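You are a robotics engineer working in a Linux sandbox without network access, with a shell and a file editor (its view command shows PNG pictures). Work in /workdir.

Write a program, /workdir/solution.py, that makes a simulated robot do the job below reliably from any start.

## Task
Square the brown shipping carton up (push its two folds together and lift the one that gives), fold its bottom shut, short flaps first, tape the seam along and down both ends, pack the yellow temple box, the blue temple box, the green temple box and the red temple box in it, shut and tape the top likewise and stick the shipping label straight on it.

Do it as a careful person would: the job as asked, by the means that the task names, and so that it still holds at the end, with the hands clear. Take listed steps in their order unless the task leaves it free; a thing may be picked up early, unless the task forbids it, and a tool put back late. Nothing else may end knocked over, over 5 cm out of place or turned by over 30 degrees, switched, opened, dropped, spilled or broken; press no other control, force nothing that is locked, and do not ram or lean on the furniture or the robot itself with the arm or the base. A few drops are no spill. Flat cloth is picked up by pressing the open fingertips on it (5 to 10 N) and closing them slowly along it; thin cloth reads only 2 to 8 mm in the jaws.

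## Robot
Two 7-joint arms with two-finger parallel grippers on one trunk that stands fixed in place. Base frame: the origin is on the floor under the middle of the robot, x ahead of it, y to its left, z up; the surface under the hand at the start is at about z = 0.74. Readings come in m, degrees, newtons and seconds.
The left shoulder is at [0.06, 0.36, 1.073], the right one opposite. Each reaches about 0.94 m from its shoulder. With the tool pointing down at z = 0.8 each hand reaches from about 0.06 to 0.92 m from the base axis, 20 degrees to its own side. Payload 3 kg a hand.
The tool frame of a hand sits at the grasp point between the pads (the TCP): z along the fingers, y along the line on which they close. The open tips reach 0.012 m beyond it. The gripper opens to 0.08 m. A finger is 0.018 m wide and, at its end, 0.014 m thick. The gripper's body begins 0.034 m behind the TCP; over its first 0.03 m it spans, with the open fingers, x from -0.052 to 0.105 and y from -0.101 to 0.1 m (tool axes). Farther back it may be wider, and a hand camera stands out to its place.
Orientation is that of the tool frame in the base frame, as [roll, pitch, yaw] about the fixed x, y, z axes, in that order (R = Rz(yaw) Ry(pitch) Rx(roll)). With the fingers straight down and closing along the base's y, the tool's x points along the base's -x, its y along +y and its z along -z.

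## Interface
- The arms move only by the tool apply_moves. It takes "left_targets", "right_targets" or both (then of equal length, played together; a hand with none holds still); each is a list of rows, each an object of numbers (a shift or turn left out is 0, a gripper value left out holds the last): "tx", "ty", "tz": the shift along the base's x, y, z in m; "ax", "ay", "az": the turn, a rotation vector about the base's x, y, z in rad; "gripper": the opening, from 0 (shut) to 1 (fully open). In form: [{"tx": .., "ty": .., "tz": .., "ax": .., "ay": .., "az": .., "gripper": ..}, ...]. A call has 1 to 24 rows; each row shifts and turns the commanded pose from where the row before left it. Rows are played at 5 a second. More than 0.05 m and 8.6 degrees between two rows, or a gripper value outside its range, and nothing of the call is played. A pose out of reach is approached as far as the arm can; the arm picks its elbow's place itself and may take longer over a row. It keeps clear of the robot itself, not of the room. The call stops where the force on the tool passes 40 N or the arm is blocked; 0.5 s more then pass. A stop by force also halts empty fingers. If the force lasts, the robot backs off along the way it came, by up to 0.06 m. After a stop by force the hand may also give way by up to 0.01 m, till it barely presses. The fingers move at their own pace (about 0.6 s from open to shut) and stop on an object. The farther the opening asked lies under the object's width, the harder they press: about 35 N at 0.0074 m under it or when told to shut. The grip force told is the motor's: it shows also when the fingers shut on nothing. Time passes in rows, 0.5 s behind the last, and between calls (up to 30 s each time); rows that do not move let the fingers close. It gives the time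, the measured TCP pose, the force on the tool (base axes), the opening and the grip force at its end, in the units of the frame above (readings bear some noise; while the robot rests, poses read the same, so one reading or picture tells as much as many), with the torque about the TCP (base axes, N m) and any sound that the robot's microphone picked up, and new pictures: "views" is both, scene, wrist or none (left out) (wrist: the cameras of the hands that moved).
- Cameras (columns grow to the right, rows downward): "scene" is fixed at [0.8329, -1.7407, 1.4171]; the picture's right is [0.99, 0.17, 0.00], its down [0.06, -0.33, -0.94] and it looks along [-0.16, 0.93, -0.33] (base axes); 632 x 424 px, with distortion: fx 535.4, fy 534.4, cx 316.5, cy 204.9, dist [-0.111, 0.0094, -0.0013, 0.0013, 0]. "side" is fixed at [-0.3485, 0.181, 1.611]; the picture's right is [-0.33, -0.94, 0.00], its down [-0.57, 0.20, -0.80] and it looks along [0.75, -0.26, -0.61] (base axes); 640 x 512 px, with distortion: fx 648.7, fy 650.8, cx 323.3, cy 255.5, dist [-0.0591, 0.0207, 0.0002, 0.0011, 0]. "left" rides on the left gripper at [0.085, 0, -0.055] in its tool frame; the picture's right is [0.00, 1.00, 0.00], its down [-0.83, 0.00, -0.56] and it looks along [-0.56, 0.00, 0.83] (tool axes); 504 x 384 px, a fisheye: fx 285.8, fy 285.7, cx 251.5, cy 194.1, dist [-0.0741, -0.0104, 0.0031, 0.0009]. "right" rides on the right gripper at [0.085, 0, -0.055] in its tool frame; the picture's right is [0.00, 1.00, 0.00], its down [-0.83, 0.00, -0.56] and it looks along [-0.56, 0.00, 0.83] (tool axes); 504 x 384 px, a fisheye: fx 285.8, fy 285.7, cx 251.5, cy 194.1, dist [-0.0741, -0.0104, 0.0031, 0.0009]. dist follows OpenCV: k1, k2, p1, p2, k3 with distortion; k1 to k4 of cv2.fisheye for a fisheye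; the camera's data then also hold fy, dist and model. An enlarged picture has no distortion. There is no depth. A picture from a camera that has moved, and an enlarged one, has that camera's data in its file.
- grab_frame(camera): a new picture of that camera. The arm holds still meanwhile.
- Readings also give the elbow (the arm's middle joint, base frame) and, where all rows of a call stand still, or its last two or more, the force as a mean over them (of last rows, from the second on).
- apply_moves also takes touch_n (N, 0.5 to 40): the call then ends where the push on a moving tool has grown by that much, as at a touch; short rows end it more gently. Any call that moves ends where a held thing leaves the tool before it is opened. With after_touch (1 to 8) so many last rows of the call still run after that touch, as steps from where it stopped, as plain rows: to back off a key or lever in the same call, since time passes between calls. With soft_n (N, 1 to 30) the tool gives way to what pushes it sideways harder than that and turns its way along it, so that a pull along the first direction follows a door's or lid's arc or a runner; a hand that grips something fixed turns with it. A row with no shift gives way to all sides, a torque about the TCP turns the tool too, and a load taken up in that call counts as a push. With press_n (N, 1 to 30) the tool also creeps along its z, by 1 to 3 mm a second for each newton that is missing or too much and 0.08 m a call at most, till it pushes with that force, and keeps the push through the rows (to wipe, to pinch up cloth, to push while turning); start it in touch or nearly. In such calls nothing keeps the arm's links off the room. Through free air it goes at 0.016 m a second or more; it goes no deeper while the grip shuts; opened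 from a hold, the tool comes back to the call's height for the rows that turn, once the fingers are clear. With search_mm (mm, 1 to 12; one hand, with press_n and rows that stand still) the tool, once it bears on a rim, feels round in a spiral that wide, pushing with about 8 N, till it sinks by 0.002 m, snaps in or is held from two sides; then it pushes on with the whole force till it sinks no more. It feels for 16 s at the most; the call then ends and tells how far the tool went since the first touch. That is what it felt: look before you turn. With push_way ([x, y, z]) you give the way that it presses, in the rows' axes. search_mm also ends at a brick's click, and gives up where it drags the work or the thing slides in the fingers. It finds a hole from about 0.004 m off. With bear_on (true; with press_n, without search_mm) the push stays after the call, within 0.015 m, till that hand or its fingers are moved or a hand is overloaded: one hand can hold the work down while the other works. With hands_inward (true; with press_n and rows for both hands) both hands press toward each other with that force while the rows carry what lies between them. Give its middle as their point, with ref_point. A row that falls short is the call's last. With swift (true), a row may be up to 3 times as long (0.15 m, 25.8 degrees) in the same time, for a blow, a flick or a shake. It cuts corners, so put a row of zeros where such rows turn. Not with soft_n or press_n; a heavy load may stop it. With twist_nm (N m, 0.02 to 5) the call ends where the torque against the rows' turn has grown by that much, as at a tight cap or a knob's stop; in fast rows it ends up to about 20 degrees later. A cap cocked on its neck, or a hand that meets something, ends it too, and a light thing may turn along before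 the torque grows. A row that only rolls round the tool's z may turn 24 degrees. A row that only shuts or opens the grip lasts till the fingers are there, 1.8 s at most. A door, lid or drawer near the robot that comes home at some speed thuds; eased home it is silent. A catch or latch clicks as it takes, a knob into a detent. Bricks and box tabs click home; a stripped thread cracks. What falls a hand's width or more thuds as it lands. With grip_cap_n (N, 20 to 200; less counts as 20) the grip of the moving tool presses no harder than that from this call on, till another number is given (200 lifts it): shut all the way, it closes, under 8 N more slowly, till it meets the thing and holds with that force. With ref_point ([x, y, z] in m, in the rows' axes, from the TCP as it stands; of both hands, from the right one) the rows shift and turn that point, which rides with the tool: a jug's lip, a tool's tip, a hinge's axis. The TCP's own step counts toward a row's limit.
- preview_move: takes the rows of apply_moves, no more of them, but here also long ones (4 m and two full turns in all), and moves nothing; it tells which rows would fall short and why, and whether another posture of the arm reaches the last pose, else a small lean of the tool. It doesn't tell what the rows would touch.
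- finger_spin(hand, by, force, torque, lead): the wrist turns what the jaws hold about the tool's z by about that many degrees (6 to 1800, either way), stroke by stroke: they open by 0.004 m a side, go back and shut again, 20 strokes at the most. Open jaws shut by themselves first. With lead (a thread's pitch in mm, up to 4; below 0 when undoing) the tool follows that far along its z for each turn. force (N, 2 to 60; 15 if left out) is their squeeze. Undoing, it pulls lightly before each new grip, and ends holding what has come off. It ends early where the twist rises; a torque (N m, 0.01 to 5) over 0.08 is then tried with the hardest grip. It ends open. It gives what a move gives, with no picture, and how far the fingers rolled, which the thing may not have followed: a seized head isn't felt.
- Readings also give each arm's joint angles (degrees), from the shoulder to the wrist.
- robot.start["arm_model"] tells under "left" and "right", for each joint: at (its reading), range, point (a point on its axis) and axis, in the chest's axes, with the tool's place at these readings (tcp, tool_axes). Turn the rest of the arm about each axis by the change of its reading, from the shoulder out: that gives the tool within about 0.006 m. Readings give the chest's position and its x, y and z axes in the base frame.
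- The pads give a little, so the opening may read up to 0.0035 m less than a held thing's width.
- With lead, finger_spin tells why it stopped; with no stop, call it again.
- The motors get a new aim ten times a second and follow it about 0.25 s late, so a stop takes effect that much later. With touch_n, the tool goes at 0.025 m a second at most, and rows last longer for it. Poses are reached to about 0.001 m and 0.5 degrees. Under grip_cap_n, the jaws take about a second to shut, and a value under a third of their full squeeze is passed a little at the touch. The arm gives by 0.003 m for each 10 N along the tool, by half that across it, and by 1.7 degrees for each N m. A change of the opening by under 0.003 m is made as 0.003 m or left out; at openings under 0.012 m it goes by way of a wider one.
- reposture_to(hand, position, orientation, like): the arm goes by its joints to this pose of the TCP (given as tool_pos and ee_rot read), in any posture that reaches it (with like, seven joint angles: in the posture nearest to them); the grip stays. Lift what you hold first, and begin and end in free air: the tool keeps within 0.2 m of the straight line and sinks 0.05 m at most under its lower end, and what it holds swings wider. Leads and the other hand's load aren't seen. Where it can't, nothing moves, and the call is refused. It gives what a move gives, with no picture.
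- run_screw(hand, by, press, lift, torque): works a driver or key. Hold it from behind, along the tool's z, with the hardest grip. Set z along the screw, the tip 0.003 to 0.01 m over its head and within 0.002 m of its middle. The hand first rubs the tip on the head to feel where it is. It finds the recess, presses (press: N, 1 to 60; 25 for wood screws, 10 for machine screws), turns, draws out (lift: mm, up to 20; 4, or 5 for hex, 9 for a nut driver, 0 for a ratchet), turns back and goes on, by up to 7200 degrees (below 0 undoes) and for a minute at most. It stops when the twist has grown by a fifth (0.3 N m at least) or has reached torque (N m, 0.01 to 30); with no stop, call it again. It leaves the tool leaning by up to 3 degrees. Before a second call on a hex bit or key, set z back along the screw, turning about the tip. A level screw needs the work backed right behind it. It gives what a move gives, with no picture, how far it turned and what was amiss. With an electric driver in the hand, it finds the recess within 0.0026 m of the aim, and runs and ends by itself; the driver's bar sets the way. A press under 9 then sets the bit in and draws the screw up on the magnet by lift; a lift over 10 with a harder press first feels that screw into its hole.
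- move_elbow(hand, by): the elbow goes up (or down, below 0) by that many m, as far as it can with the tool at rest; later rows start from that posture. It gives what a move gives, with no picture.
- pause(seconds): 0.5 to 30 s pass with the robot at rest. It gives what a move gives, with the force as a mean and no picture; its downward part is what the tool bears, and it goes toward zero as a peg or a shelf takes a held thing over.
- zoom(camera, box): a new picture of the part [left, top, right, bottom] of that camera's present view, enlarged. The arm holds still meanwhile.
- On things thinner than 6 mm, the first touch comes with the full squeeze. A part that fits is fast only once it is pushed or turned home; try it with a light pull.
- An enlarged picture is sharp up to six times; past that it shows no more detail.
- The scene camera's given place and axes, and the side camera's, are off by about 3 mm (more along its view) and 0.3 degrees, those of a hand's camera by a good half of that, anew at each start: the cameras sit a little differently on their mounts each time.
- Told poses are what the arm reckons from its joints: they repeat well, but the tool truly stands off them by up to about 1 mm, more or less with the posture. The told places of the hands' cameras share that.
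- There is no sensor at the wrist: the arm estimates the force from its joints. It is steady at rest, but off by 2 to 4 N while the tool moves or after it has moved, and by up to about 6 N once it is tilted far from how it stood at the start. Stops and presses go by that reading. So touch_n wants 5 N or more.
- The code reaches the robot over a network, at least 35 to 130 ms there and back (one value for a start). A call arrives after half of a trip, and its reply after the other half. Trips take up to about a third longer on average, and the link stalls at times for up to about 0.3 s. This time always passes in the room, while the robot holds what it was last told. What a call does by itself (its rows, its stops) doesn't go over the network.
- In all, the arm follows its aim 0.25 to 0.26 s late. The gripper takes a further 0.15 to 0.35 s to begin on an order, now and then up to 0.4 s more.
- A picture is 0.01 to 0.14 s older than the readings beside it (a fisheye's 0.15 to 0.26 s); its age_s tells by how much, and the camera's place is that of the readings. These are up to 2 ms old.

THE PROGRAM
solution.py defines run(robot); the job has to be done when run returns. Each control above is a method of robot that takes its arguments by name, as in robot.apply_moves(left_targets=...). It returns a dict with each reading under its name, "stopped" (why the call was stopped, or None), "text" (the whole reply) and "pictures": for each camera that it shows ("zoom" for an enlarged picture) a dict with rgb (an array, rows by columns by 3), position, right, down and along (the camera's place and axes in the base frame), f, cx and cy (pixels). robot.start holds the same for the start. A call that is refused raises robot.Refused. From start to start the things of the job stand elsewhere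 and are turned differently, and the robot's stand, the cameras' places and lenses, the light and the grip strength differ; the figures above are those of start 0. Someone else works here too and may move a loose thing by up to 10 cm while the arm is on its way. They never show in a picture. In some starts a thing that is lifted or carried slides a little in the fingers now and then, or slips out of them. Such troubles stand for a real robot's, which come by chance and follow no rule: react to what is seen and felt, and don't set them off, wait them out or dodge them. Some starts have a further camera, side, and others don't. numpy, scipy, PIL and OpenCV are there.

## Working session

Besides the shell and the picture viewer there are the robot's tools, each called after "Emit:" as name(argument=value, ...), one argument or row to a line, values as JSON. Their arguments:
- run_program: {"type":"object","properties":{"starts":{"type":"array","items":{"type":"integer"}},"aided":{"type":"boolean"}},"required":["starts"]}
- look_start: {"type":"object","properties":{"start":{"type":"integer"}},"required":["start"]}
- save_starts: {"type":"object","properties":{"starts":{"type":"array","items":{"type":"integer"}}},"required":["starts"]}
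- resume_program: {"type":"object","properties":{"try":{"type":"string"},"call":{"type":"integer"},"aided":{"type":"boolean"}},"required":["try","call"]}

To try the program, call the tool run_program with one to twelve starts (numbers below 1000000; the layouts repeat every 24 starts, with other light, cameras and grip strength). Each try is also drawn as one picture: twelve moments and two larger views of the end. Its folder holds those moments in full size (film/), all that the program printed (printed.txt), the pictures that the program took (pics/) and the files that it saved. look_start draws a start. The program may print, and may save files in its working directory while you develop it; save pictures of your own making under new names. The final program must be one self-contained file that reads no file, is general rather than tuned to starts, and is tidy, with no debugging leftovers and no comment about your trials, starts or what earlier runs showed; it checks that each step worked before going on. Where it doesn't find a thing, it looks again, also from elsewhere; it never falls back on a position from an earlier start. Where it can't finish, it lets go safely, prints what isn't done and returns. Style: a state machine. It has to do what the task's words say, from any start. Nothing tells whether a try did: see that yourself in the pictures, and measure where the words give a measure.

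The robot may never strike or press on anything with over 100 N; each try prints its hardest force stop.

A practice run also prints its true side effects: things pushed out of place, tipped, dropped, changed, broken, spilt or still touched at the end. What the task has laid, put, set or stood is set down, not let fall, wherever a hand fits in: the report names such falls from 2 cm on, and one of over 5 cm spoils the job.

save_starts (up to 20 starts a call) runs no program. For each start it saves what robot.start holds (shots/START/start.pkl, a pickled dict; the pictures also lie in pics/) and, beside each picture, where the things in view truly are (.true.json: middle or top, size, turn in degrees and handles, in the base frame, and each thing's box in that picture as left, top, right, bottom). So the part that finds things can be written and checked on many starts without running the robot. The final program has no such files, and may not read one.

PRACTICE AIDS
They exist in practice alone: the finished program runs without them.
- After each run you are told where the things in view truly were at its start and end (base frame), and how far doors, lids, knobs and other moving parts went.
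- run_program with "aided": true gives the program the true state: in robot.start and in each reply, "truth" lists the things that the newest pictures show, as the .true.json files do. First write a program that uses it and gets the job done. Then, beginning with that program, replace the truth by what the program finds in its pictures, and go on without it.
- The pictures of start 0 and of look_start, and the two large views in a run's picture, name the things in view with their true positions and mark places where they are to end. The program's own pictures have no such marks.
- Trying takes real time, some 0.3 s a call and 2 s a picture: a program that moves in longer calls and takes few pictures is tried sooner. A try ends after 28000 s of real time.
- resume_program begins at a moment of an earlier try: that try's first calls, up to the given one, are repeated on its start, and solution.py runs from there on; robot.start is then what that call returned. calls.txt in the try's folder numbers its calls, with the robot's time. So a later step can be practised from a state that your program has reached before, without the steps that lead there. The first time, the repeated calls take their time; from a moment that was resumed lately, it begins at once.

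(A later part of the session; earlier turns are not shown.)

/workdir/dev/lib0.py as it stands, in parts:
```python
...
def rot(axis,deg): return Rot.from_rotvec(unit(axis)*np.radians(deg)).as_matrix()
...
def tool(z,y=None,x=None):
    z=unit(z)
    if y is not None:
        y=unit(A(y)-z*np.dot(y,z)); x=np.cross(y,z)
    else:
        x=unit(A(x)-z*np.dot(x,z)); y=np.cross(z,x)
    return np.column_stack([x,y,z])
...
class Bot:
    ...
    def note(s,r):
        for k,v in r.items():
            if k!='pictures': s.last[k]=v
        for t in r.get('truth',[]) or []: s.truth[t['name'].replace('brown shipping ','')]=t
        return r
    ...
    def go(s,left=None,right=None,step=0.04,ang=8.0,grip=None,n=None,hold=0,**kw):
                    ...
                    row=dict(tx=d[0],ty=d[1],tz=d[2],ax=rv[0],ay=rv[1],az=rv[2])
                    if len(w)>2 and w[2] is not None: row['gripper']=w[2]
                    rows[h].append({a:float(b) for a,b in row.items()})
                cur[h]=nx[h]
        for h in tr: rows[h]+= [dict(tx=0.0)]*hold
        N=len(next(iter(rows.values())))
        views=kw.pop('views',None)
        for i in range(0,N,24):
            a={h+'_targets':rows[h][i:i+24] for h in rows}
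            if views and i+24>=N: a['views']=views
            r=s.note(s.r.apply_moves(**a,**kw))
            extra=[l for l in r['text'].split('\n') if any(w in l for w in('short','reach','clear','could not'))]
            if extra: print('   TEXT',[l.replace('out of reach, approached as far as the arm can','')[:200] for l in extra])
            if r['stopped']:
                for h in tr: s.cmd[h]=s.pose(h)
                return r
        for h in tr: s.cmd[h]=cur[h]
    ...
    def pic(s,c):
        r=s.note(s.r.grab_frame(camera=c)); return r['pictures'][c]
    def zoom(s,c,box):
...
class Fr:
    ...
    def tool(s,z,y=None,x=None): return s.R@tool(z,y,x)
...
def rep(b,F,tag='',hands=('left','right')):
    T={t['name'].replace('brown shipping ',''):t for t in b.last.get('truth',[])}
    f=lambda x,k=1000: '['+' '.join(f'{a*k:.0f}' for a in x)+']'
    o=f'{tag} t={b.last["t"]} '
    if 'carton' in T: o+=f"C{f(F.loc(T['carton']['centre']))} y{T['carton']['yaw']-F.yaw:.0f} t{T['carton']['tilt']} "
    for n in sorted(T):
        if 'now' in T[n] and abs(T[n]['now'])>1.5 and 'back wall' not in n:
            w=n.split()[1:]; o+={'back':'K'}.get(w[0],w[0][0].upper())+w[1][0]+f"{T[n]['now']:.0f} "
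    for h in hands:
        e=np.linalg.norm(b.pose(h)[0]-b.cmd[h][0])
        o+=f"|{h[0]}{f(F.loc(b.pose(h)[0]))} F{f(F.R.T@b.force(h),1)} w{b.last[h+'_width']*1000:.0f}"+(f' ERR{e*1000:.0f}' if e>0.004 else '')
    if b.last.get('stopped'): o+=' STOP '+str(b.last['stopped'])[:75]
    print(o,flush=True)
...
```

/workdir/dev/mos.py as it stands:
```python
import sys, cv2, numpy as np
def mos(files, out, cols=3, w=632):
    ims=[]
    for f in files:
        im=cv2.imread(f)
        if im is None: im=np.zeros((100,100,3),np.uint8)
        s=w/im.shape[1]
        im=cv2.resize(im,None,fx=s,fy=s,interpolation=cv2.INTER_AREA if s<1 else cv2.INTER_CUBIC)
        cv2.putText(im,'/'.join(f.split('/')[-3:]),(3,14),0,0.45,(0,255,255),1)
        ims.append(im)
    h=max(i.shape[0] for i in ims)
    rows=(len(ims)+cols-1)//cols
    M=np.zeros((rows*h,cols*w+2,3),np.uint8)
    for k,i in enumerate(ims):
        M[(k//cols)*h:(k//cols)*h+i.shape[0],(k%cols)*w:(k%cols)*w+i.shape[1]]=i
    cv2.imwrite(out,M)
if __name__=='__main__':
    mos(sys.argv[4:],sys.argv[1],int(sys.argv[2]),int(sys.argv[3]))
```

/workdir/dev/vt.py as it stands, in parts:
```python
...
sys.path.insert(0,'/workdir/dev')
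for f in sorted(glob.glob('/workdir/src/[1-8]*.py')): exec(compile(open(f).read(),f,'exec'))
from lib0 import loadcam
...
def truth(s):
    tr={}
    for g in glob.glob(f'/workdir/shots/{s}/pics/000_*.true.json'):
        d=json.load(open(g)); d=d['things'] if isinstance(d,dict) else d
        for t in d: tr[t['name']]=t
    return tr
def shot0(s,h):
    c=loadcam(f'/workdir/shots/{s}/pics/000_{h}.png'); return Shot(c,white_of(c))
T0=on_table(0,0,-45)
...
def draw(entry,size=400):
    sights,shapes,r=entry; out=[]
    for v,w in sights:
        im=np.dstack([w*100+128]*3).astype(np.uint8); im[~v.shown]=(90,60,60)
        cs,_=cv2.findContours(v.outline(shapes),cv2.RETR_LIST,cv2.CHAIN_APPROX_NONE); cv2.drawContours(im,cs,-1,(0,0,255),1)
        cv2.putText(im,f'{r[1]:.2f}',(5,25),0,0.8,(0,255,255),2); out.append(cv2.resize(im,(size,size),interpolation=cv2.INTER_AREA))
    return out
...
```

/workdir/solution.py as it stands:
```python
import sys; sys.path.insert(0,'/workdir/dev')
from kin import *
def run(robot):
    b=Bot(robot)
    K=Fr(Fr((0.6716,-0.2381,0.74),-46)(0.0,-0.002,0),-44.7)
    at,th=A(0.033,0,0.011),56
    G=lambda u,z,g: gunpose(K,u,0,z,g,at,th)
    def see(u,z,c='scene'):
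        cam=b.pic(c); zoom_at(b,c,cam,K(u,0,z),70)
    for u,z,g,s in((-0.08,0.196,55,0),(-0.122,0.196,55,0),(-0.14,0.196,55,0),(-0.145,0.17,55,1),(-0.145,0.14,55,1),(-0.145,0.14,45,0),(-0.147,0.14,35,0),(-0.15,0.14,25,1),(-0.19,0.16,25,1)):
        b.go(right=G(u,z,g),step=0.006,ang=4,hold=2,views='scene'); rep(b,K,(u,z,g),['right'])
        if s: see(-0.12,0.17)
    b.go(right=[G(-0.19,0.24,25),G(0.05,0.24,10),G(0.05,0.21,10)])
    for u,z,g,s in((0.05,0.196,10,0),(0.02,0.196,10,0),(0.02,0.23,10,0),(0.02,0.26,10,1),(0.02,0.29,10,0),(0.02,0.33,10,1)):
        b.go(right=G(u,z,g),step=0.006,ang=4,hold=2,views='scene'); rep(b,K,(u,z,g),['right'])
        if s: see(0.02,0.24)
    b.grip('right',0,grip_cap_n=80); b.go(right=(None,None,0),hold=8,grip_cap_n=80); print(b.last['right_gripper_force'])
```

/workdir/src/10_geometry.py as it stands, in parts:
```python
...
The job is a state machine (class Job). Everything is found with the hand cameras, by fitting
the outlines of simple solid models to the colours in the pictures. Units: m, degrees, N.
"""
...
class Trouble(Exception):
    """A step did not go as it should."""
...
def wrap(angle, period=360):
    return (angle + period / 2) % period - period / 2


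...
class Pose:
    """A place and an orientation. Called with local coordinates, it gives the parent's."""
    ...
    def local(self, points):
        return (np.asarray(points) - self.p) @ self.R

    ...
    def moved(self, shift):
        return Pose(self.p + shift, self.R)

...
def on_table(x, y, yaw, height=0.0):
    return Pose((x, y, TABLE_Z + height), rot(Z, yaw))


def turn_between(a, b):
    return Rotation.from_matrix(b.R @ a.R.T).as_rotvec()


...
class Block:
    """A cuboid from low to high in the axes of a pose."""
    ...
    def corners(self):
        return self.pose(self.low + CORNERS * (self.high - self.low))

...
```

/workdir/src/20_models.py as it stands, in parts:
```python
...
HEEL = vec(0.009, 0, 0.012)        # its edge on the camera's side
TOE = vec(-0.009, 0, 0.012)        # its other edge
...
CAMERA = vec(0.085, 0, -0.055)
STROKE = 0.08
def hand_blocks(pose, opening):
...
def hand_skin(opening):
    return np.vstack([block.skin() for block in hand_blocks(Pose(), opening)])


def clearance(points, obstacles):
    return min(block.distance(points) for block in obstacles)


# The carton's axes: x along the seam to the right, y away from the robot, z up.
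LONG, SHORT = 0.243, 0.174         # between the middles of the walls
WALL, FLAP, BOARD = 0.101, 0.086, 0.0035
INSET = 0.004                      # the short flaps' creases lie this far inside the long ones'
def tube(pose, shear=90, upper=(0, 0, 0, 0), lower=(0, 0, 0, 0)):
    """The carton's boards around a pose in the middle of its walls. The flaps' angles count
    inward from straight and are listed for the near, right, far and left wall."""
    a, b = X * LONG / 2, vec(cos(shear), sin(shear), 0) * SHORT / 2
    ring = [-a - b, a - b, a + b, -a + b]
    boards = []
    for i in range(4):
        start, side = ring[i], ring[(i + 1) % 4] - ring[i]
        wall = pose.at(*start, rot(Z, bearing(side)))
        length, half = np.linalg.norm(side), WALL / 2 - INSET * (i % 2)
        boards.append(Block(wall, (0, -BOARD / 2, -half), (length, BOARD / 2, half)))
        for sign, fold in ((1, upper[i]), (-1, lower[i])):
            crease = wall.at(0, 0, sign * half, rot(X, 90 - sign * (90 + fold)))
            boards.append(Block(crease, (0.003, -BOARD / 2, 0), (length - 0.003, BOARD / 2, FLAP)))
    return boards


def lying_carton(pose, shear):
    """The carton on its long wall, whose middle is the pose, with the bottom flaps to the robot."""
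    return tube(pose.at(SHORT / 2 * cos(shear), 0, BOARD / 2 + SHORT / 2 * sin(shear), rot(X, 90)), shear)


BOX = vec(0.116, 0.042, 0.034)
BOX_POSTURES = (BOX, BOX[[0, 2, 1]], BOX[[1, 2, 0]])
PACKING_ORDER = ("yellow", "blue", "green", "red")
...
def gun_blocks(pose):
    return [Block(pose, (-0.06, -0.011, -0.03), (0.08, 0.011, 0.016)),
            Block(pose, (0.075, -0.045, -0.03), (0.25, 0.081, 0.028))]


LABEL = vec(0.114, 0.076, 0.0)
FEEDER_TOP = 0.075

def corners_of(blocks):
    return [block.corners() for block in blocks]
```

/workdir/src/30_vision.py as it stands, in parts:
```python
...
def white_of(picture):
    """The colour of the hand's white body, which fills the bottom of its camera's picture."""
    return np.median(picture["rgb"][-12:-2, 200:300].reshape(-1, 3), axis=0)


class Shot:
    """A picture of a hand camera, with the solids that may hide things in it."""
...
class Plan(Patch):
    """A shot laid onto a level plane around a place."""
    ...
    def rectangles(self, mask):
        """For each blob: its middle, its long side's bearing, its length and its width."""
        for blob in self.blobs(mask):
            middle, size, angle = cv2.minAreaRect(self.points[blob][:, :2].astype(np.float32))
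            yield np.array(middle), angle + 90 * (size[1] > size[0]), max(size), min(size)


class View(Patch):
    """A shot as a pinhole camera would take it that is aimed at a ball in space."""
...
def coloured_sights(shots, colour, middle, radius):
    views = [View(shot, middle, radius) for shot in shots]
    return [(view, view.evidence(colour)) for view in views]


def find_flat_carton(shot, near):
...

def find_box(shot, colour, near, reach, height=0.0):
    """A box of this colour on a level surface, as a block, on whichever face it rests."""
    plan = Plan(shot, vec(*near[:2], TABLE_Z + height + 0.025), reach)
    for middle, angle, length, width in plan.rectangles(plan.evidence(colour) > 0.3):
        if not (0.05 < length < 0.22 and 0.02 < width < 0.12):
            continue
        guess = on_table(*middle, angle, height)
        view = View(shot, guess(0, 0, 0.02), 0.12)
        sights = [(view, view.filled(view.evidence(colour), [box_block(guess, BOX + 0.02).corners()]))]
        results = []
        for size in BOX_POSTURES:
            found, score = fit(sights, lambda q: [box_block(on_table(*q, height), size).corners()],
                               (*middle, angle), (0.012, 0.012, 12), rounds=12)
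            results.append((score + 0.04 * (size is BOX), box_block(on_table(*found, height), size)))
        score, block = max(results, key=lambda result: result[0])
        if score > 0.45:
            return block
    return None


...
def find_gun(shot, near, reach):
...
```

View /workdir/dev/m.png

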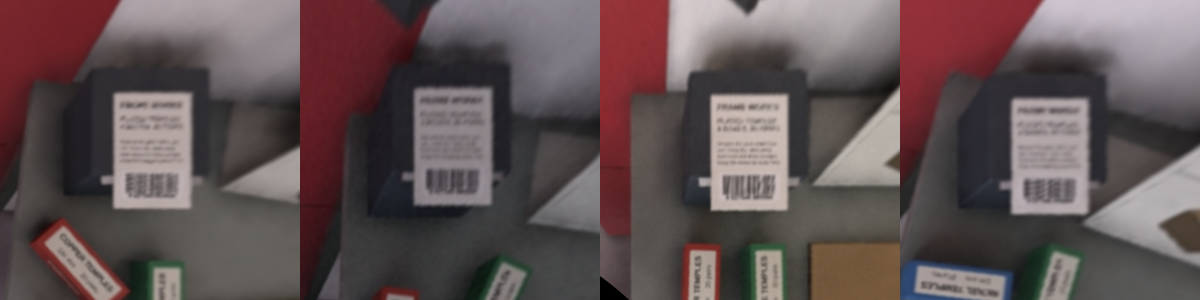

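```bash
cd /workdir/src; python3 - <<'E'
s=open('20_models.py').read()
s=s.replace("LONG, SHORT = 0.243, 0.174         # between the middles of the walls","LONG, SHORT = 0.240, 0.170         # inside")
s=s.replace("boards.append(Block(wall, (0, -BOARD / 2, -half), (length, BOARD / 2, half)))","boards.append(Block(wall, (0, -BOARD, -half), (length, 0, half)))")
s=s.replace("crease = wall.at(0, 0, sign * half,","crease = wall.at(0, -BOARD / 2, sign * half,")
s=s.replace("(0.003, -BOARD / 2, 0), (length - 0.003,","(0.002, -BOARD / 2, 0), (length - 0.002,")
s=s.replace("0, BOARD / 2 + SHORT / 2 * sin(shear)","0, BOARD + SHORT / 2 * sin(shear)")
s=s.replace('''BOX = vec(''','''class Carton:
    """The standing carton: on its top flaps with the bottom up, or upright on its shut bottom."""

    def __init__(self, pose, upright, shear=90, flaps=(0, 0, 0, 0)):
        self.pose, self.upright, self.shear, self.flaps = pose, upright, shear, np.array(flaps, float)
        self.waist = WALL / 2 + (BOARD if upright else FLAP)
        self.crease = self.waist + WALL / 2
        self.top = self.crease + BOARD / 2

    def boards(self):
        return tube(self.pose.at(0, 0, self.waist), self.shear, self.flaps, [90 * self.upright] * 4)


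BOX = vec(''')
s=s.replace('''def corners_of''','''def feeder_blocks(label):
    """The feeder and the label on it. The label's x runs along it, away from the free end."""
    return [Block(label, (-0.035, -0.06, -FEEDER_TOP), (0.085, 0.06, 0.002)),
            Block(label, -LABEL / 2 - Z * 0.004, LABEL / 2 + Z * 0.002)]


def corners_of''')
s=s.replace('''def clearance(''','''def slack(hand, pose):
    """How much farther the arm could stretch toward this pose of its tool."""
    flange = pose(0, 0, -0.207) - SHOULDER[hand]
    along = flange @ pose.R[:, 2]
    return 0.70 - np.hypot(along, np.sqrt(max(flange @ flange - along ** 2, 0)) - 0.088)


def looking_at(target, distance, R):
    """The tool pose with the axes R whose camera has the target amid its free view."""
    return Pose(target - R @ (CAMERA + distance * vec(-sin(20), 0, cos(20))), R)


def clearance(''')
open('20_models.py','w').write(s)
s=open('30_vision.py').read()
s=s.replace('''def find_box(''','''def find_table(shot, carton):
    """A pose on the table's front edge, before the flat carton, with x along the edge."""
    plan = Plan(shot, carton(0.085, -0.1, 0), 0.4)
    place = carton.local(plan.points)
    plain = plan.shown & (plan.saturation < 0.25) & (plan.light > 0.15)
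    tint = cv2.GaussianBlur(plan.warm - plan.yellowish, (0, 0), 1.5)
    beside = plain & (np.abs(place[..., 1]) < 0.05) & (np.abs(np.abs(place[..., 0] - 0.085) - 0.23) < 0.02)
    if not beside.any():
        return None
    weight = np.where(np.abs(tint - np.median(tint[beside])) < 0.08, 1, -1)
    use = plain & (np.abs(place[..., 0] - 0.085) < 0.33) & (place[..., 1] < 0.05)
    points, weight, best = plan.points[use] - carton.p, weight[use], (0, 0, 0)
    for yaw in carton.yaw + np.arange(-25, 25, 0.5):
        depth = points @ rot(Z, yaw)[:, 1]
        order = np.argsort(-depth)
        total = np.cumsum(weight[order])
        best = max(best, (total.max(), yaw, depth[order[total.argmax()]]))
    count, yaw, depth = best
    return on_table(*carton.p[:2], yaw).at(0, depth, 0) if count > 1500 and depth < -0.05 else None


def find_label(shot, near, reach, height, yaw):
    """The white label at a height over the table, with its x within 90 degrees of yaw."""
    plan = Plan(shot, vec(*near[:2], TABLE_Z + height), reach)
    for level in (0.8, 0.68, 0.92, 0.56):
        white = ((plan.light > level) & (plan.saturation < 0.18) & plan.shown).astype(np.uint8)
        for middle, angle, length, width in plan.rectangles(cv2.morphologyEx(white, cv2.MORPH_CLOSE, np.ones((3, 3)))):
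            if abs(length - LABEL[0]) > 0.02 or not -0.012 < width - LABEL[1] < 0.03:
                continue
            guess = on_table(*middle, yaw + wrap(angle - yaw, 180), height)
            view = View(shot, guess.p, 0.11)
            weight = np.clip((view.light - level) / 0.12, -1, 1)
            weight = (np.where(view.saturation < 0.2, weight, -1) * view.shown).astype(np.float32)
            weight[view.outline([guess((CORNERS - 0.5) * LABEL * 0.85)]) > 0] = 1
            found, score = fit([(view, weight)], lambda q: [on_table(*q, height)((CORNERS - 0.5) * LABEL)],
                               (*middle, guess.yaw), (0.006, 0.006, 4), rounds=14)
            if score > 0.45:
                return on_table(*found, height)
    return None


def find_box(''')
s=s.replace("def find_box(shot, colour, near, reach, height=0.0):","def find_box(shot, colour, near, reach, height=0.0, postures=BOX_POSTURES):").replace("for size in BOX_POSTURES:","for size in postures:")
open('30_vision.py','w').write(s)
E
cat > 40_arms.py <<'E'
# ---------------------------------------------------------------- the arms

class Arms:
    """The robot's controls, by poses instead of rows."""

    def __init__(self, robot):
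        self.robot, self.now, self.sounds = robot, dict(robot.start), ""
        self.target = {hand: self.pose(hand) for hand in SHOULDER}
        self.white = {hand: white_of(robot.start["pictures"][hand]) for hand in SHOULDER}

    def call(self, control, **arguments):
        try:
            reply = getattr(self.robot, control)(**arguments)
        except self.robot.Refused as refusal:
            raise Trouble(f"the robot refused {control}: {refusal}") from None
        self.now.update(reply)
        self.sounds += f" {reply.get('heard') or ''}"
        return reply

    def pose(self, hand):
        R = Rotation.from_euler("xyz", self.now[hand + "_ee_rot"], degrees=True).as_matrix()
        return Pose(self.now[hand + "_tool_pos"], R)

    def force(self, hand):
        return np.array(self.now[hand + "_ft_force"])

    def opening(self, hand):
        return self.now[hand + "_width"]

    def listen(self):
        """What the microphone picked up since it was last asked."""
        sounds, self.sounds = self.sounds, ""
        return sounds

    def move(self, step=0.04, turn=7.0, rest=0, jaws=None, left=None, right=None, **options):
        """Lead the hands through their poses, both in step, by at most `step` and `turn` a row.
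        `jaws` gives openings to take on the way. True if a touch that was asked for ended it."""
        paths = {hand: path if isinstance(path, list) else [path]
                 for hand, path in (("left", left), ("right", right)) if path is not None}
        rows, at = {hand: [] for hand in paths}, dict(self.target)
        for i in range(max(map(len, paths.values()))):
            goals = {hand: path[min(i, len(path) - 1)] for hand, path in paths.items()}
            legs = {hand: np.r_[goal.p - at[hand].p, turn_between(at[hand], goal)] for hand, goal in goals.items()}
            count = int(max(max(np.linalg.norm(leg[:3]) / step, np.degrees(np.linalg.norm(leg[3:])) / turn)
                            for leg in legs.values()) * 0.9999) + 1
            for hand, leg in legs.items():
                row = dict(zip(("tx", "ty", "tz", "ax", "ay", "az"), map(float, leg / count)))
                rows[hand] += [dict(row) for _ in range(count)]
            at.update(goals)
        for hand in paths:
            rows[hand] += [{"tx": 0.0} for _ in range(rest)]
            if jaws and hand in jaws:
                rows[hand][0]["gripper"] = float(np.clip(jaws[hand] / STROKE, 0, 1))
        total = len(next(iter(rows.values())))
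        for first in range(0, total, 24):
            reply = self.call("apply_moves", **{f"{h}_targets": rows[h][first:first + 24] for h in rows}, **options)
            short = [line for line in reply["text"].splitlines() if "out of reach" in line]
            if reply["stopped"] or short:
                self.settle(*paths)
                if "touch_n" in options and not short and "changed" in reply["stopped"]:
                    return True
                raise Trouble(reply["stopped"] or short[0])
        self.target = at
        return False

    def settle(self, *hands):
        """Go on from where the hands truly are."""
        self.target.update({hand: self.pose(hand) for hand in hands})

    def fly(self, **arguments):
        """A move that ends in free air."""
        self.move(**arguments)
        self.settle(*[hand for hand in SHOULDER if arguments.get(hand) is not None
                      and np.linalg.norm(self.pose(hand).p - self.target[hand].p) > 0.003])

    def grip(self, **openings):
        """Set the jaws, and wait till they are there."""
        self.call("apply_moves", **{f"{hand}_targets": [{"gripper": float(np.clip(opening / STROKE, 0, 1))}]
                                    for hand, opening in openings.items()})

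    def reposture(self, hand, pose, like):
        angles = Rotation.from_matrix(pose.R).as_euler("xyz", degrees=True)
        reply = self.call("reposture_to", hand=hand, position=pose.p.tolist(), orientation=angles.tolist(),
                          like=[float(angle) for angle in like])
        self.settle(hand)
        if reply["stopped"]:
            raise Trouble(reply["stopped"])
        self.target[hand] = pose

    def shot(self, hand):
        picture = self.call("grab_frame", camera=hand)["pictures"][hand]
        other = self.pose(OTHER[hand])
        hiding = [Block(b.pose, b.low - 0.008, b.high + 0.008).corners()
                  for b in hand_blocks(other, self.opening(OTHER[hand]))]
        joints = (other(0, 0, -0.2), np.array(self.now[OTHER[hand] + "_elbow"]))
        hiding.append(np.vstack([joint + (CORNERS - 0.5) * 0.17 for joint in joints]))
        return Shot(picture, self.white[hand], hiding)


E
cat > 50_job.py <<'E'
# ---------------------------------------------------------------- the job

def ramp(x, start, end):
    return float(np.clip((x - start) / (end - start), 0, 1))


def require(condition, complaint):
    if not condition:
        raise Trouble(complaint)


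class Job:
    """Each state is a method that does one step, checks it and names the next state."""

    def __init__(self, robot):
        self.arms = Arms(robot)
        self.table = self.flat = self.carton = self.label = self.gun = self.gun_home = None
        self.shear, self.boxes, self.packed = 2, {}, {}

    # ---- looking

    def obstacles(self, but=None):
        """The loose things on the table and the feeder."""
        return ([block for colour, block in self.boxes.items() if colour != but]
                + feeder_blocks(self.label) + gun_blocks(self.gun))

    def survey(self):
        """Find the flat carton, the table's edge, the tape gun, the label and the boxes."""
        arms, boxes = self.arms, {}
        flat = table = gun = label = None
        for dx, dy in ((0, 0), (0.06, -0.06), (-0.06, -0.04), (0.0, 0.08)):
            arms.fly(right=Pose((0.62 + dx, -0.36 + dy, TABLE_Z + 0.45), aim(45, -5)),
                     left=Pose((0.39 + dx, 0.03 + dy / 2, TABLE_Z + 0.36), aim(-45)), rest=1)
            right, left = arms.shot("right"), arms.shot("left")
            flat = flat or find_flat_carton(right, right.pose.p)
            if flat is None:
                continue
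            table = table or find_table(right, flat)
            gun = gun or find_gun(right, flat(0.42, 0, 0), 0.35)
            for shot in (left, right):
                label = label or find_label(shot, flat(-0.25, 0.2, 0), 0.3, FEEDER_TOP, flat.yaw + 90)
                for colour in PACKING_ORDER:
                    boxes[colour] = boxes.get(colour) or find_box(shot, colour, flat(-0.2, 0, 0), 0.38, postures=[BOX])
            if table and gun and label and all(boxes.values()):
                self.flat, self.table, self.label, self.boxes = flat, table, label, boxes
                self.gun = self.gun_home = gun
                return "open_tube"
        raise Trouble("not all the things of the job can be seen")

    def take_viewpoints(self, middle):
        """Both hands look at a point: the right one from the front, the left one from the left."""
        yaw = self.table.yaw
        self.arms.fly(right=looking_at(middle, 0.42, aim(yaw + 80, 5)),
                      left=looking_at(middle, 0.46, aim(yaw, 25)), rest=1)
        return [self.arms.shot(hand) for hand in SHOULDER]

    def see_lying(self, shots, spread=0.012):
        sights = coloured_sights(shots, "brown", self.flat(0.08, 0, 0.03), 0.29)
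        found, score = fit(sights, lambda q: corners_of(lying_carton(on_table(*q[:3]), abs(q[3]))),
                           (*self.flat.p[:2], self.flat.yaw, self.shear), (spread, spread, 3, 2 + self.shear / 3))
        require(score > 0.5, "the lying carton is not where it was")
        self.flat, self.shear = on_table(*found[:3]), abs(found[3])

    def see_carton(self, shots=None, spread=0.012, shear=1.0, flaps=(3, 3, 3, 3)):
        """Measure the standing carton, starting from what is expected of it."""
        old = self.carton
        shots = shots or self.take_viewpoints(old.pose(0, 0, old.crease - 0.02))

        def carton(q):
            return Carton(on_table(*q[:3]), old.upright, q[3], q[4:])

        sights = coloured_sights(shots, "brown", old.pose(0, 0, old.waist + 0.02), 0.25 + spread)
        for widen in (1, 3):
            found, score = fit(sights, lambda q: corners_of(carton(q).boards()),
                               (*old.pose.p[:2], old.pose.yaw, old.shear, *old.flaps),
                               (spread * widen, spread * widen, 3 * widen, shear, *flaps),
                               pull=vec(0, 0, 0, 40, 40, 40, 40, 40))
            if score > 0.5:
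                self.carton = carton(found)
                return self.carton
        raise Trouble("the standing carton is not where it was")

    # ---- erecting the carton

    def squeeze_poses(self, y, shear, give=0.0):
        """Both hands at the folds of the lying carton while it is opened to a shear. Late in the
        stroke the left fold is lifted too, so that the rising wall clears the left hand."""
        late = ramp(shear, 35, 70)
        tilt = 9.5 * late
        left = self.flat.at(LONG * (0.5 - cos(tilt)) - 0.002, y, LONG * sin(tilt) + 0.005,
                            aim(0, 28 * late), TOE - Z * 0.005)
        right = self.flat.at(LONG / 2 + SHORT * cos(shear - tilt) + BOARD * sin(shear) + give, y,
                             BOARD + SHORT * sin(shear - tilt),
                             aim(0, 16 - 14 * late, 6 - 6 * late), HEEL - Z * 0.0065)
        return left, right

    def open_tube(self):
        """Push the two folds together and lift the one that gives."""
        arms, skin, others = self.arms, hand_skin(0), self.obstacles()

        def room(y):
            poses = [pose.moved(self.flat.R[:, 0] * shift) for shear in (2, 50, 84)
                     for pose, shift in zip(self.squeeze_poses(y, shear), (-0.005, 0.008))]
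            return min(min(clearance(pose(skin), others) for pose in poses), 0.012) - 0.05 * abs(y + 0.01)

        for _ in range(3):
            planned, y = self.flat, max(np.arange(-0.035, 0.036, 0.005), key=room)
            left, right = self.squeeze_poses(y, self.shear)
            along = self.flat.R[:, 0]
            arms.fly(left=left.moved(Z * 0.13), right=right.moved(Z * 0.13), jaws={"left": 0, "right": 0}, rest=1)
            self.see_lying([arms.shot(hand) for hand in SHOULDER])
            if np.linalg.norm(self.flat.p - planned.p) < 0.01:
                break
        left, right = self.squeeze_poses(y, self.shear)
        arms.move(left=[left.moved(Z * 0.05 - along * 0.005), left.moved(-along * 0.005)],
                  right=[right.moved(Z * 0.05 + along * 0.008), right.moved(along * 0.008)], step=0.02)
        arms.move(left=left, right=self.squeeze_poses(y, self.shear, -0.002)[1], step=0.002)
        stroke = [self.squeeze_poses(y, s, -0.002) for s in (5, 10, 20, 35, 45, 55, 65, 75, 84) if s > self.shear]
        stroke += [self.squeeze_poses(y, s, give) for s, give in ((70, 0), (55, 0), (45, 0), (35, 0.006), (25, 0.02))]
        left, right = map(list, zip(*stroke))
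        arms.move(left=left, right=right, step=0.009, turn=3)
        arms.fly(left=left[-1].moved(Z * 0.16 - along * 0.004), right=right[-1].moved(Z * 0.14 + along * 0.02))
        self.shear = 24
        self.see_lying(self.take_viewpoints(self.flat(0.075, 0, 0.04)))
        require(self.shear > 17, "the carton did not stay open")
        return "stand_up"

    def stand_up(self):
        """Pinch the upper bottom flap and swing the carton onto its top flaps."""
        arms, flat = self.arms, self.flat
        x, height = SHORT / 2 * cos(self.shear) + 0.015, 1.5 * BOARD + SHORT * sin(self.shear)
        half = WALL / 2 + FLAP
        length = 2 * half - 0.011
        middle_y = np.clip(flat.local(self.table(self.table.local(flat(x, 0, 0))[0], 0.15, 0))[1], -0.09, 0.06)

        def holding(y, z, pitch):
            return flat.at(x, y, z, aim(0, 0, 90 - pitch))

        pitch = next(p for p in range(28, 50, 2) if height + 0.035 * sin(p) - 0.101 * cos(p) > 0.008 or p == 48)
        pinch = holding(half - length, height, pitch)
        back = -flat.R[:, 1]
        arms.fly(right=flat.at(x, -0.2, 0.26, aim(0, 0, 20)), jaws={"right": 0.036})
        arms.reposture("right", pinch.moved(back * 0.06 + Z * 0.07), (-50, 25, 35, 134, 95, 36, -60))
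        arms.move(right=[pinch.moved(back * 0.045 + Z * 0.012), pinch], step=0.015)
        arms.move(right=pinch.moved(Z * 0.01), jaws={"right": 0}, step=0.002, rest=3)
        require(0.002 < arms.opening("right") < 0.009, "the flap is not in the jaws")
        foot = middle_y - SHORT / 2 * sin(self.shear)
        swing = [holding(half + (foot - half) * t / 90 - length * cos(t) + height * sin(t),
                         length * sin(t) + height * cos(t) + 0.012, max(pitch, t)) for t in range(15, 91, 15)]
        arms.move(right=swing, step=0.025, turn=5)
        arms.move(right=swing[-1].moved(-Z * 0.010), step=0.004)
        arms.grip(right=0.036)
        arms.fly(right=swing[-1].moved(Z * 0.07))
        self.carton = Carton(flat.at(x - 0.015, middle_y, 0), False, self.shear + 7)
        self.see_carton(shear=6)
        return "square"

    def work_pose(self):
        """Where the carton is folded and taped: clear of the boxes, in reach of both hands."""
        outline = Block(Pose(), (-LONG / 2, -SHORT / 2, 0), (LONG / 2, SHORT / 2, 0.03)).skin()
        start = self.table.local(SHOULDER["left"])[0] + 0.85
        poses = [self.table.at(start + shift, 0.155, 0, rot(Z, -24)) for shift in np.arange(0, 0.1, 0.01)]
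        return next((pose for pose in poses if clearance(pose(outline), self.obstacles()) > 0.025), poses[-1])

    def square(self):
        """Take both short flaps and bend the carton past square, so that it springs back to it."""
        arms, carton, goal = self.arms, self.carton, self.work_pose()
        rim = carton.crease - INSET + FLAP

        def holding(pose, shear, z):
            half = vec(LONG / 2 + BOARD / 2 * sin(shear), -BOARD / 2 * cos(shear), 0)
            half -= 0.01 * vec(cos(shear), sin(shear), 0)
            return (pose.at(*(Z * (rim - 0.005 + z) - half), aim(shear - 180, -22)),
                    pose.at(*(Z * (rim - 0.005 + z) + half), aim(shear)))

        def between(share):
            return on_table(*(carton.pose.p + share * (goal.p - carton.pose.p))[:2],
                            carton.pose.yaw + share * wrap(goal.yaw - carton.pose.yaw))

        left, right = holding(carton.pose, carton.shear, 0)
        over = left.moved(Z * 0.05 - left.R[:, 2] * 0.03)
        arms.fly(left=[Pose(over.p + Z * 0.05 - self.table.R[:, 0] * 0.15, aim(self.table.yaw - 80)), over],
                 right=[right.moved(Z * 0.12 + self.table.R[:, 0] * 0.03), right.moved(Z * 0.06)],
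                 jaws={"left": 0.034, "right": 0.034})
        arms.move(left=[left.moved(Z * 0.03), left], right=[right.moved(Z * 0.03), right], step=0.015)
        arms.grip(left=0, right=0)
        require(all(0.002 < arms.opening(hand) < 0.009 for hand in SHOULDER), "a short flap is not in the jaws")
        path = [holding(carton.pose, carton.shear, 0.01)]
        path += [holding(between(ramp(s, carton.shear, 100)), s, 0.01) for s in np.linspace(carton.shear, 137, 12)[1:]]
        path += [holding(goal, s, 0.01) for s in (125, 110, 98, 88)] + [holding(goal, 88, 0)]
        left, right = map(list, zip(*path))
        arms.move(left=left, right=right, step=0.015, turn=5)
        arms.grip(left=0.034, right=0.034)
        arms.fly(left=left[-1].moved(Z * 0.06), right=right[-1].moved(Z * 0.06))
        arms.fly(left=Pose(left[-1].p + Z * 0.12 - self.table.R[:, 0] * 0.12, aim(self.table.yaw - 60)),
                 right=right[-1].moved(Z * 0.18))
        self.carton = Carton(goal, False, 88)
        require(self.see_carton(shear=4).shear > 80, "the carton is not square")
        return "fold_short_flaps"

E
cat > ../dev/tail.py <<'E'


# ======== DEV ========
import pickle, os, glob, time, traceback, sys
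np.set_printoptions(precision=3, suppress=True, linewidth=200)
_fit = fit; LOG = []
def fit(sights, model, *a, **k):
    r = _fit(sights, model, *a, **k); ims = []
    for v, w in sights:
        im = np.dstack([w * 100 + 128] * 3).astype(np.uint8); im[~v.shown] = (90, 60, 60)
        cs, _ = cv2.findContours(v.outline(model(r[0])), cv2.RETR_LIST, cv2.CHAIN_APPROX_NONE); cv2.drawContours(im, cs, -1, (0, 0, 255), 1)
        cv2.putText(im, f'{r[1]:.2f}', (5, 25), 0, 0.8, (0, 255, 255), 2); ims.append(im)
    LOG.append(r[1]); cv2.imwrite(f'fit_{D.n:03d}_{len(LOG):03d}.jpg', np.hstack(ims)); return r
class D: n = 0; truth = {}; job = None
class Proxy:
    def __init__(s, r): s._r = r; s.start = r.start; s.Refused = r.Refused
    def __getattr__(s, k):
        def f(**a):
            r = getattr(s._r, k)(**a); D.n += 1
            for t in r.get('truth') or []: D.truth[t['name'].replace('brown shipping ', '')] = dict(t, n=D.n)
            D.log.write(f"{D.n} {k} t={r.get('t')} " + ' '.join(f"{h[0]}{mm(r[h + '_tool_pos'])} F{mm(r[h + '_ft_force'], 1)} w{r[h + '_width'] * 1000:.1f} q{mm(r[h + '_joint angles'], 1)}" for h in SHOULDER if h + '_width' in r and (h + '_targets' in a or a.get('hand') == h)) + f" {r.get('heard') or ''} {r.get('stopped') or ''}\n"); D.log.flush()
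            return r
        return f
def mm(x, k=1000): return '[' + ' '.join(f'{a * k:.0f}' for a in x) + ']'
def joints():
    o = ''
    for n, t in sorted(D.truth.items()):
        if 'now' in t and abs(t['now']) > 1.5 and 'back wall' not in n and 'right wall' not in n and t['n'] >= D.n - 2:
            w = n.split()[1:]; o += {'back': 'K'}.get(w[0], w[0][0].upper()) + w[1][0] + f"{t['now']:.0f} "
    return o
def rep(tag='', hands=('left', 'right'), pic=None):
    j = D.job; a = j.arms
    if pic: a.call('grab_frame', camera=pic)
    K = j.carton.pose if j.carton else j.flat
    print(' ', D.n, tag, joints(), ' '.join(f"{h[0]}{mm(K.local(a.pose(h).p))} F{mm(a.force(h) @ K.R, 1)} w{a.opening(h) * 1000:.0f} e{np.linalg.norm(a.pose(h).p - a.target[h].p) * 1000:.0f}" for h in hands), flush=True)
_see = Job.see_carton
def see(s, *a, **k):
    old = s.carton
    try: return _see(s, *a, **k)
    finally:
        c = s.carton; o = f"  {D.n} see d{mm(old.pose.local(c.pose.p)[:2])} y{c.pose.yaw:.1f} sh{c.shear:.0f} fl{mm(c.flaps, 1)} s{LOG[-1]:.2f}"
        t = D.truth.get('carton')
        if t and t['n'] >= D.n - 2:
            b = vec(cos(c.shear), sin(c.shear), 0) * SHORT / 2 + Y * BOARD / 2; p = c.pose.local(t['centre'])
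            o += f" err{mm((p - b * np.sign(p[1]))[:2])} {wrap(t['yaw'] - c.pose.yaw, 180):.1f} " + joints()
        print(o, flush=True)
Job.see_carton = see
_seel = Job.see_lying
def seel(s, *a, **k):
    old = s.flat
    try: return _seel(s, *a, **k)
    finally:
        t = D.truth.get('carton'); print(f"  {D.n} lying d{mm(old.local(s.flat.p)[:2])} sh{s.shear:.0f} s{LOG[-1]:.2f}", f"err{mm(s.flat.local(t['centre'])[:2])} {t['yaw'] - s.flat.yaw:.1f} " + joints() if t else '', flush=True)
Job.see_lying = seel
def dev_job(robot):
    D.log = open('log.txt', 'w'); robot = Proxy(robot); state = 'survey'
    if RESUME:
        D.n, state, d, ad = pickle.load(open(RESUME, 'rb'))
        def thaw(x):
            if isinstance(x, tuple) and len(x) == 3 and isinstance(x[0], str) and x[0] == 'obj':
                o = object.__new__(globals()[x[1]]); o.__dict__.update(thaw(x[2])); return o
            return {k: thaw(v) for k, v in x.items()} if isinstance(x, dict) else [thaw(v) for v in x] if isinstance(x, list) else x
        robot.start = dict(robot.start, pictures={h: {'rgb': np.ones((384, 504, 3))} for h in SHOULDER})
        job = Job(robot); job.__dict__.update(thaw(d)); now = job.arms.now; job.arms.__dict__.update(thaw(ad)); job.arms.now.update(now)
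    else: job = Job(robot)
    D.job = job; return job, START or state
def save(job, state):
    def freeze(x):
        if isinstance(x, (Pose, Block, Carton)): return ('obj', type(x).__name__, freeze(x.__dict__))
        return {k: freeze(v) for k, v in x.items() if k not in ('pictures', 'truth')} if isinstance(x, dict) else [freeze(v) for v in x] if isinstance(x, list) else x
    pickle.dump((D.n, state, freeze({k: v for k, v in job.__dict__.items() if k != 'arms'}), freeze({k: v for k, v in job.arms.__dict__.items() if k != 'robot'})), open(f'st_{D.n:03d}_{state}.pkl', 'wb'))
def run(robot):
    job, state = dev_job(robot); t0 = time.time(); first = True
    while state and hasattr(job, state) and (first or state != STOP):
        save(job, state); print(D.n, state, f"t={job.arms.now['t']:.0f} real={time.time() - t0:.0f}", flush=True); first = False
        try: state = getattr(job, state)()
        except Trouble as e:
            print(D.n, 'TROUBLE', str(e)[:300], [f'{f.name}:{f.lineno}' for f in traceback.extract_tb(sys.exc_info()[2])[1:]]); rep(); return
    save(job, state); print(D.n, 'end', state, f"real={time.time() - t0:.0f}")
E
cat > ../build.sh <<'E'
#!/bin/bash
# build.sh [resume_try call] ; env STOP, START ; FINAL=1 for the clean file
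cd /workdir; cat src/[1-9]*.py > solution.py
if [ -z "$FINAL" ]; then
  cat dev/tail.py >> solution.py
  R=""; if [ -n "$1" ]; then R=$(ls /workdir/runs/$1*/st_$(printf %03d $2)_*.pkl | tail -1); fi
  echo "RESUME='$R'; STOP='$STOP'; START='$START'" >> solution.py; echo "resume=$R"
  [ -f dev/exp.py ] && cat dev/exp.py >> solution.py
fi
python3 -m py_compile solution.py && wc -l solution.py
E
chmod +x ../build.sh; cd ../dev; sed -i 's#/workdir/src/\[1-8\]\*.py#/workdir/src/[1-9]*.py#' vt.py; cat > t1.py <<'E'
import vt
from vt import *
vt.FINGER_ROW=300
for s in range(24):
    tr=truth(s); R=shot0(s,'right'); L=shot0(s,'left'); o=f'{s:2d}'
    F=find_flat_carton(R,vec(.6,-.25)); T=find_table(R,F)
    o+=f' edge {T0.local(T.p)[1]:.3f} {T.yaw:.1f}' if T else ' noedge'
    l=find_label(L,F(-.25,.2,0),.3,.075,F.yaw+90); t=tr['shipping label']
    o+=f" lab{(l.local(t['centre'])[:2]*1000).round(0)}{l.yaw-90-t['yaw']:.1f} {LOG[-1][2][1]:.2f}" if l else ' nolabel'
    print(o,end=' |' if s%2==0 else '\n',flush=True)
E
python3 t1.py; cd ..; ./build.sh
```

```text
 0 edge 0.097 -45.0 lab[1. 2.]-0.0 0.82 | 1 edge 0.049 -44.8 lab[3. 3.]0.4 0.91
 2 edge 0.142 -45.0 lab[-0.  0.]0.1 0.88 | 3 edge 0.146 -45.1 lab[-0. -2.]-0.2 0.85
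 4 edge 0.098 -45.1 lab[ 3. -4.]-0.0 0.89 | 5 edge 0.145 -45.1 lab[2. 4.]-0.4 0.76
 6 edge 0.144 -44.9 lab[-3.  2.]-0.2 0.67 | 7 edge 0.147 -45.0 lab[1. 1.]-0.1 0.87
 8 edge 0.095 -45.2 lab[0. 3.]-0.2 0.81 | 9 edge 0.097 -44.7 lab[1. 0.]0.4 0.69
10 edge 0.148 -45.2 lab[-0.  2.]-0.1 0.91 |11 edge 0.139 -44.9 lab[ 3. -0.]-0.5 0.81
12 edge 0.152 -44.9 lab[ 1. -2.]0.1 0.92 |13 edge 0.049 -45.3 lab[ 2. -1.]0.1 0.78
14 edge 0.153 -44.8 lab[-2. -2.]-0.1 0.80 |15 edge 0.150 -45.0 lab[-1.  0.]-0.1 0.90
16 edge 0.148 -45.0 lab[ 2. -3.]-0.0 0.86 |17 edge 0.144 -45.3 lab[1. 1.]-0.3 0.85
18 edge 0.150 -45.4 nolabel |19 edge 0.149 -45.1 lab[0. 1.]-0.1 0.64
20 edge 0.092 -45.3 lab[ 6. -0.]-0.1 0.87 |21 edge 0.149 -45.2 lab[-0.  2.]0.5 0.75
22 edge 0.144 -45.2 lab[3. 1.]0.2 0.88 |23 edge 0.102 -45.4 nolabel
resume=
883 solution.py
```

Emit:
run_program(
  starts=[3],
  aided=true,
)

```text
start 3: the program ran to its end; ended at 13 s after 7 calls; force stops 1, the hardest at 40 N; side effects: none; picture: runs/031_start3/film.png
truly, at the start (base frame, m): brown shipping carton middle [0.645, -0.168, 0.742], turned -45.0 degrees; yellow temple box middle [0.457, -0.094, 0.757], turned 47.0 degrees; brown shipping carton inside top [0.613, -0.2, 0.828], turned -45.0 degrees; blue temple box middle [0.401, -0.038, 0.757], turned 43.0 degrees; green temple box middle [0.564, 0.012, 0.757], turned 46.0 degrees; red temple box middle [0.507, 0.068, 0.757], turned 43.0 degrees; shipping label middle [0.634, 0.139, 0.815], turned -45.0 degrees; label feeder middle [0.653, 0.158, 0.777], turned -45.0 degrees; brown shipping carton left bottom flap middle [0.556, -0.207, 0.749], turned to 0.0 degrees (shut 90.0, open 0.0); brown shipping carton front bottom flap middle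 [0.578, -0.235, 0.742], turned to 0.0 degrees (shut 90.0, open 0.0); brown shipping carton left wall middle [0.62, -0.144, 0.749], turned to 2.0 degrees (shut 90.0, open 0.0); brown shipping carton back bottom flap middle [0.699, -0.355, 0.752], turned to 0.0 degrees (shut 90.0, open 0.0); brown shipping carton left top flap middle [0.684, -0.08, 0.749], turned to 0.0 degrees (shut 90.0, open 0.0); brown shipping carton front top flap middle [0.711, -0.102, 0.742], turned to 0.0 degrees (shut 90.0, open 0.0); brown shipping carton right bottom flap middle [0.726, -0.377, 0.745], turned to -0.0 degrees (shut 90.0, open 0.0); brown shipping carton back wall middle [0.765, -0.289, 0.752], turned to 178.0 degrees (shut 90.0, open 0.0)
truly, at the end (base frame, m): brown shipping carton middle [0.645, -0.168, 0.742], turned -45.0 degrees; yellow temple box middle [0.457, -0.094, 0.757], turned 47.0 degrees; brown shipping carton inside top [0.613, -0.2, 0.828], turned -45.0 degrees; blue temple box middle [0.401, -0.038, 0.757], turned 43.0 degrees; green temple box middle [0.564, 0.012, 0.757], turned 46.0 degrees; red temple box middle [0.507, 0.068, 0.757], turned 43.0 degrees; shipping label middle [0.634, 0.139, 0.815], turned -45.0 degrees; brown shipping carton right wall middle [0.79, -0.314, 0.745], turned to 2.0 degrees (shut 90.0, open 0.0); brown shipping carton left wall middle [0.62, -0.144, 0.749], turned to 2.0 degrees (shut 90.0, open 0.0); red tape gun middle [0.945, -0.449, 0.769], turned 55.0 degrees; brown shipping carton left bottom flap middle [0.556, -0.207, 0.749], turned to 0.0 degrees (shut 90.0, open 0.0); brown shipping carton right bottom flap middle [0.726, -0.377, 0.745], turned to -0.0 degrees (shut 90.0, open 0.0); brown shipping carton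 back wall middle [0.765, -0.289, 0.752], turned to 178.0 degrees (shut 90.0, open 0.0); brown shipping carton right top flap middle [0.853, -0.25, 0.745], turned to -0.0 degrees (shut 90.0, open 0.0); brown shipping carton left top flap middle [0.684, -0.08, 0.749], turned to 0.0 degrees (shut 90.0, open 0.0); brown shipping carton back bottom flap middle [0.699, -0.355, 0.752], turned to 0.0 degrees (shut 90.0, open 0.0)
truly, parts that move: brown shipping carton left bottom flap turns from 90 (shut) to 0 (open) degrees: 0 at the start, 0 to 0 on the way, 0 at the end; brown shipping carton front bottom flap turns from 90 (shut) to 0 (open) degrees: 0 at the start, 0 to 0 on the way, 0 at the end; brown shipping carton left wall turns from 90 (shut) to 0 (open) degrees: 2 at the start, 2 to 2 on the way, 2 at the end; brown shipping carton back bottom flap turns from 90 (shut) to 0 (open) degrees: 0 at the start, 0 to 0 on the way, 0 at the end; brown shipping carton left top flap turns from 90 (shut) to 0 (open) degrees: 0 at the start, 0 to 0 on the way, 0 at the end; brown shipping carton front top flap turns from 90 (shut) to 0 (open) degrees: 0 at the start, 0 to 0 on the way, 0 at the end; brown shipping carton right bottom flap turns from 90 (shut) to 0 (open) degrees: -0 at the start, -0 to -0 on the way, -0 at the end; brown shipping carton back wall turns from 90 (shut) to 0 (open) degrees: 178 at the start, 178 to 178 on the way, 178 at the end
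0 survey t=0 real=0
3 open_tube t=2 real=8
  6 lying d[-1 3] sh2 s0.88 err[-0 -2] 0.1 Lw2 
7 TROUBLE stopped in row 8 (left hand): the force on the tool passed its limit at 40 N (the readings are from after the stop); the commanded pose is now the measured one ['open_tube:718', 'move:566']
  7  Lw2  l[-138 -7 13] F[-4 -1 -3] w0 e0 r[306 -4 18] F[1 1 0] w0 e0
```

```bash
cd /workdir; cat runs/031_start3/log.txt | cut -c1-260; python3 dev/mos.py dev/m.png 2 700 runs/031_start3/fit_006*.jpg runs/031_start3/fit_003_001.jpg runs/031_start3/film/$(ls runs/031_start3/film | tail -1); ls runs/031_start3 runs/031_start3/film | tr '\n' ' '
```

```text
1 apply_moves t=2.4 l[390 29 1099] F[-1 0 -2] w79.9 q[30 -16 14 131 4 65 -4] r[621 -360 1190] F[2 1 1] w79.9 q[5 2 -4 98 -3 84 -43]  
2 grab_frame t=None   
3 grab_frame t=None   
4 apply_moves t=9.0 l[549 -81 881] F[-1 -1 -2] w0.0 q[31 33 12 102 -9 47 2] r[852 -385 888] F[1 -2 0] w0.0 q[10 50 -15 77 6 39 42]  
5 grab_frame t=None   
6 grab_frame t=None   
7 apply_moves t=13.4 l[544 -74 754] F[-4 2 -3] w0.0 q[33 46 10 101 -12 35 4] r[860 -387 758] F[2 0 0] w0.0 q[8 66 -13 68 7 32 43]  stopped in row 8 (left hand): the force on the tool passed its limit at 40 N (the readings are from after the stop); the commande
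runs/031_start3: calls.txt film film.png fit_003_001.jpg fit_003_002.jpg fit_003_003.jpg fit_003_004.jpg fit_003_005.jpg fit_003_006.jpg fit_003_007.jpg fit_003_008.jpg fit_003_009.jpg fit_006_010.jpg log.txt pics printed.txt solution.py st_000_survey.pkl st_003_open_tube.pkl  runs/031_start3/film: 00_0s.png 01_0s.png 02_0s.png 03_9s.png 04_9s.png 05_9s.png 06_9s.png 07_9s.png 08_9s.png 09_13s.png 10_13s.png 11_13s.png 
```

```bash
cd /workdir; python3 - <<'E'
s=open('src/50_job.py').read()
s=s.replace("LONG * sin(tilt) + 0.005,\n                            aim(0, 28 * late), TOE - Z * 0.005)","LONG * sin(tilt) + 0.005,\n                            aim(0, 28 * late), TOE - Z * 0.004)")
s=s.replace('''        arms.move(left=[left.moved(Z * 0.05 - along * 0.005), left.moved(-along * 0.005)],
                  right=[right.moved(Z * 0.05 + along * 0.008), right.moved(along * 0.008)], step=0.02)
        arms.move(left=left, right=self.squeeze_poses(y, self.shear, -0.002)[1], step=0.002)
''','''        arms.move(left=[left.moved(Z * z - along * 0.005) for z in (0.05, 0.012)],
                  right=[right.moved(Z * z + along * 0.007) for z in (0.05, 0.012)], step=0.02)
        arms.move(left=[left.moved(-along * 0.005), left],
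                  right=[right.moved(along * 0.007), self.squeeze_poses(y, self.shear, -0.002)[1]], step=0.002)
''')
open('src/50_job.py','w').write(s)
E
./build.sh 031 3
```

```text
resume=/workdir/runs/031_start3/st_003_open_tube.pkl
884 solution.py
```

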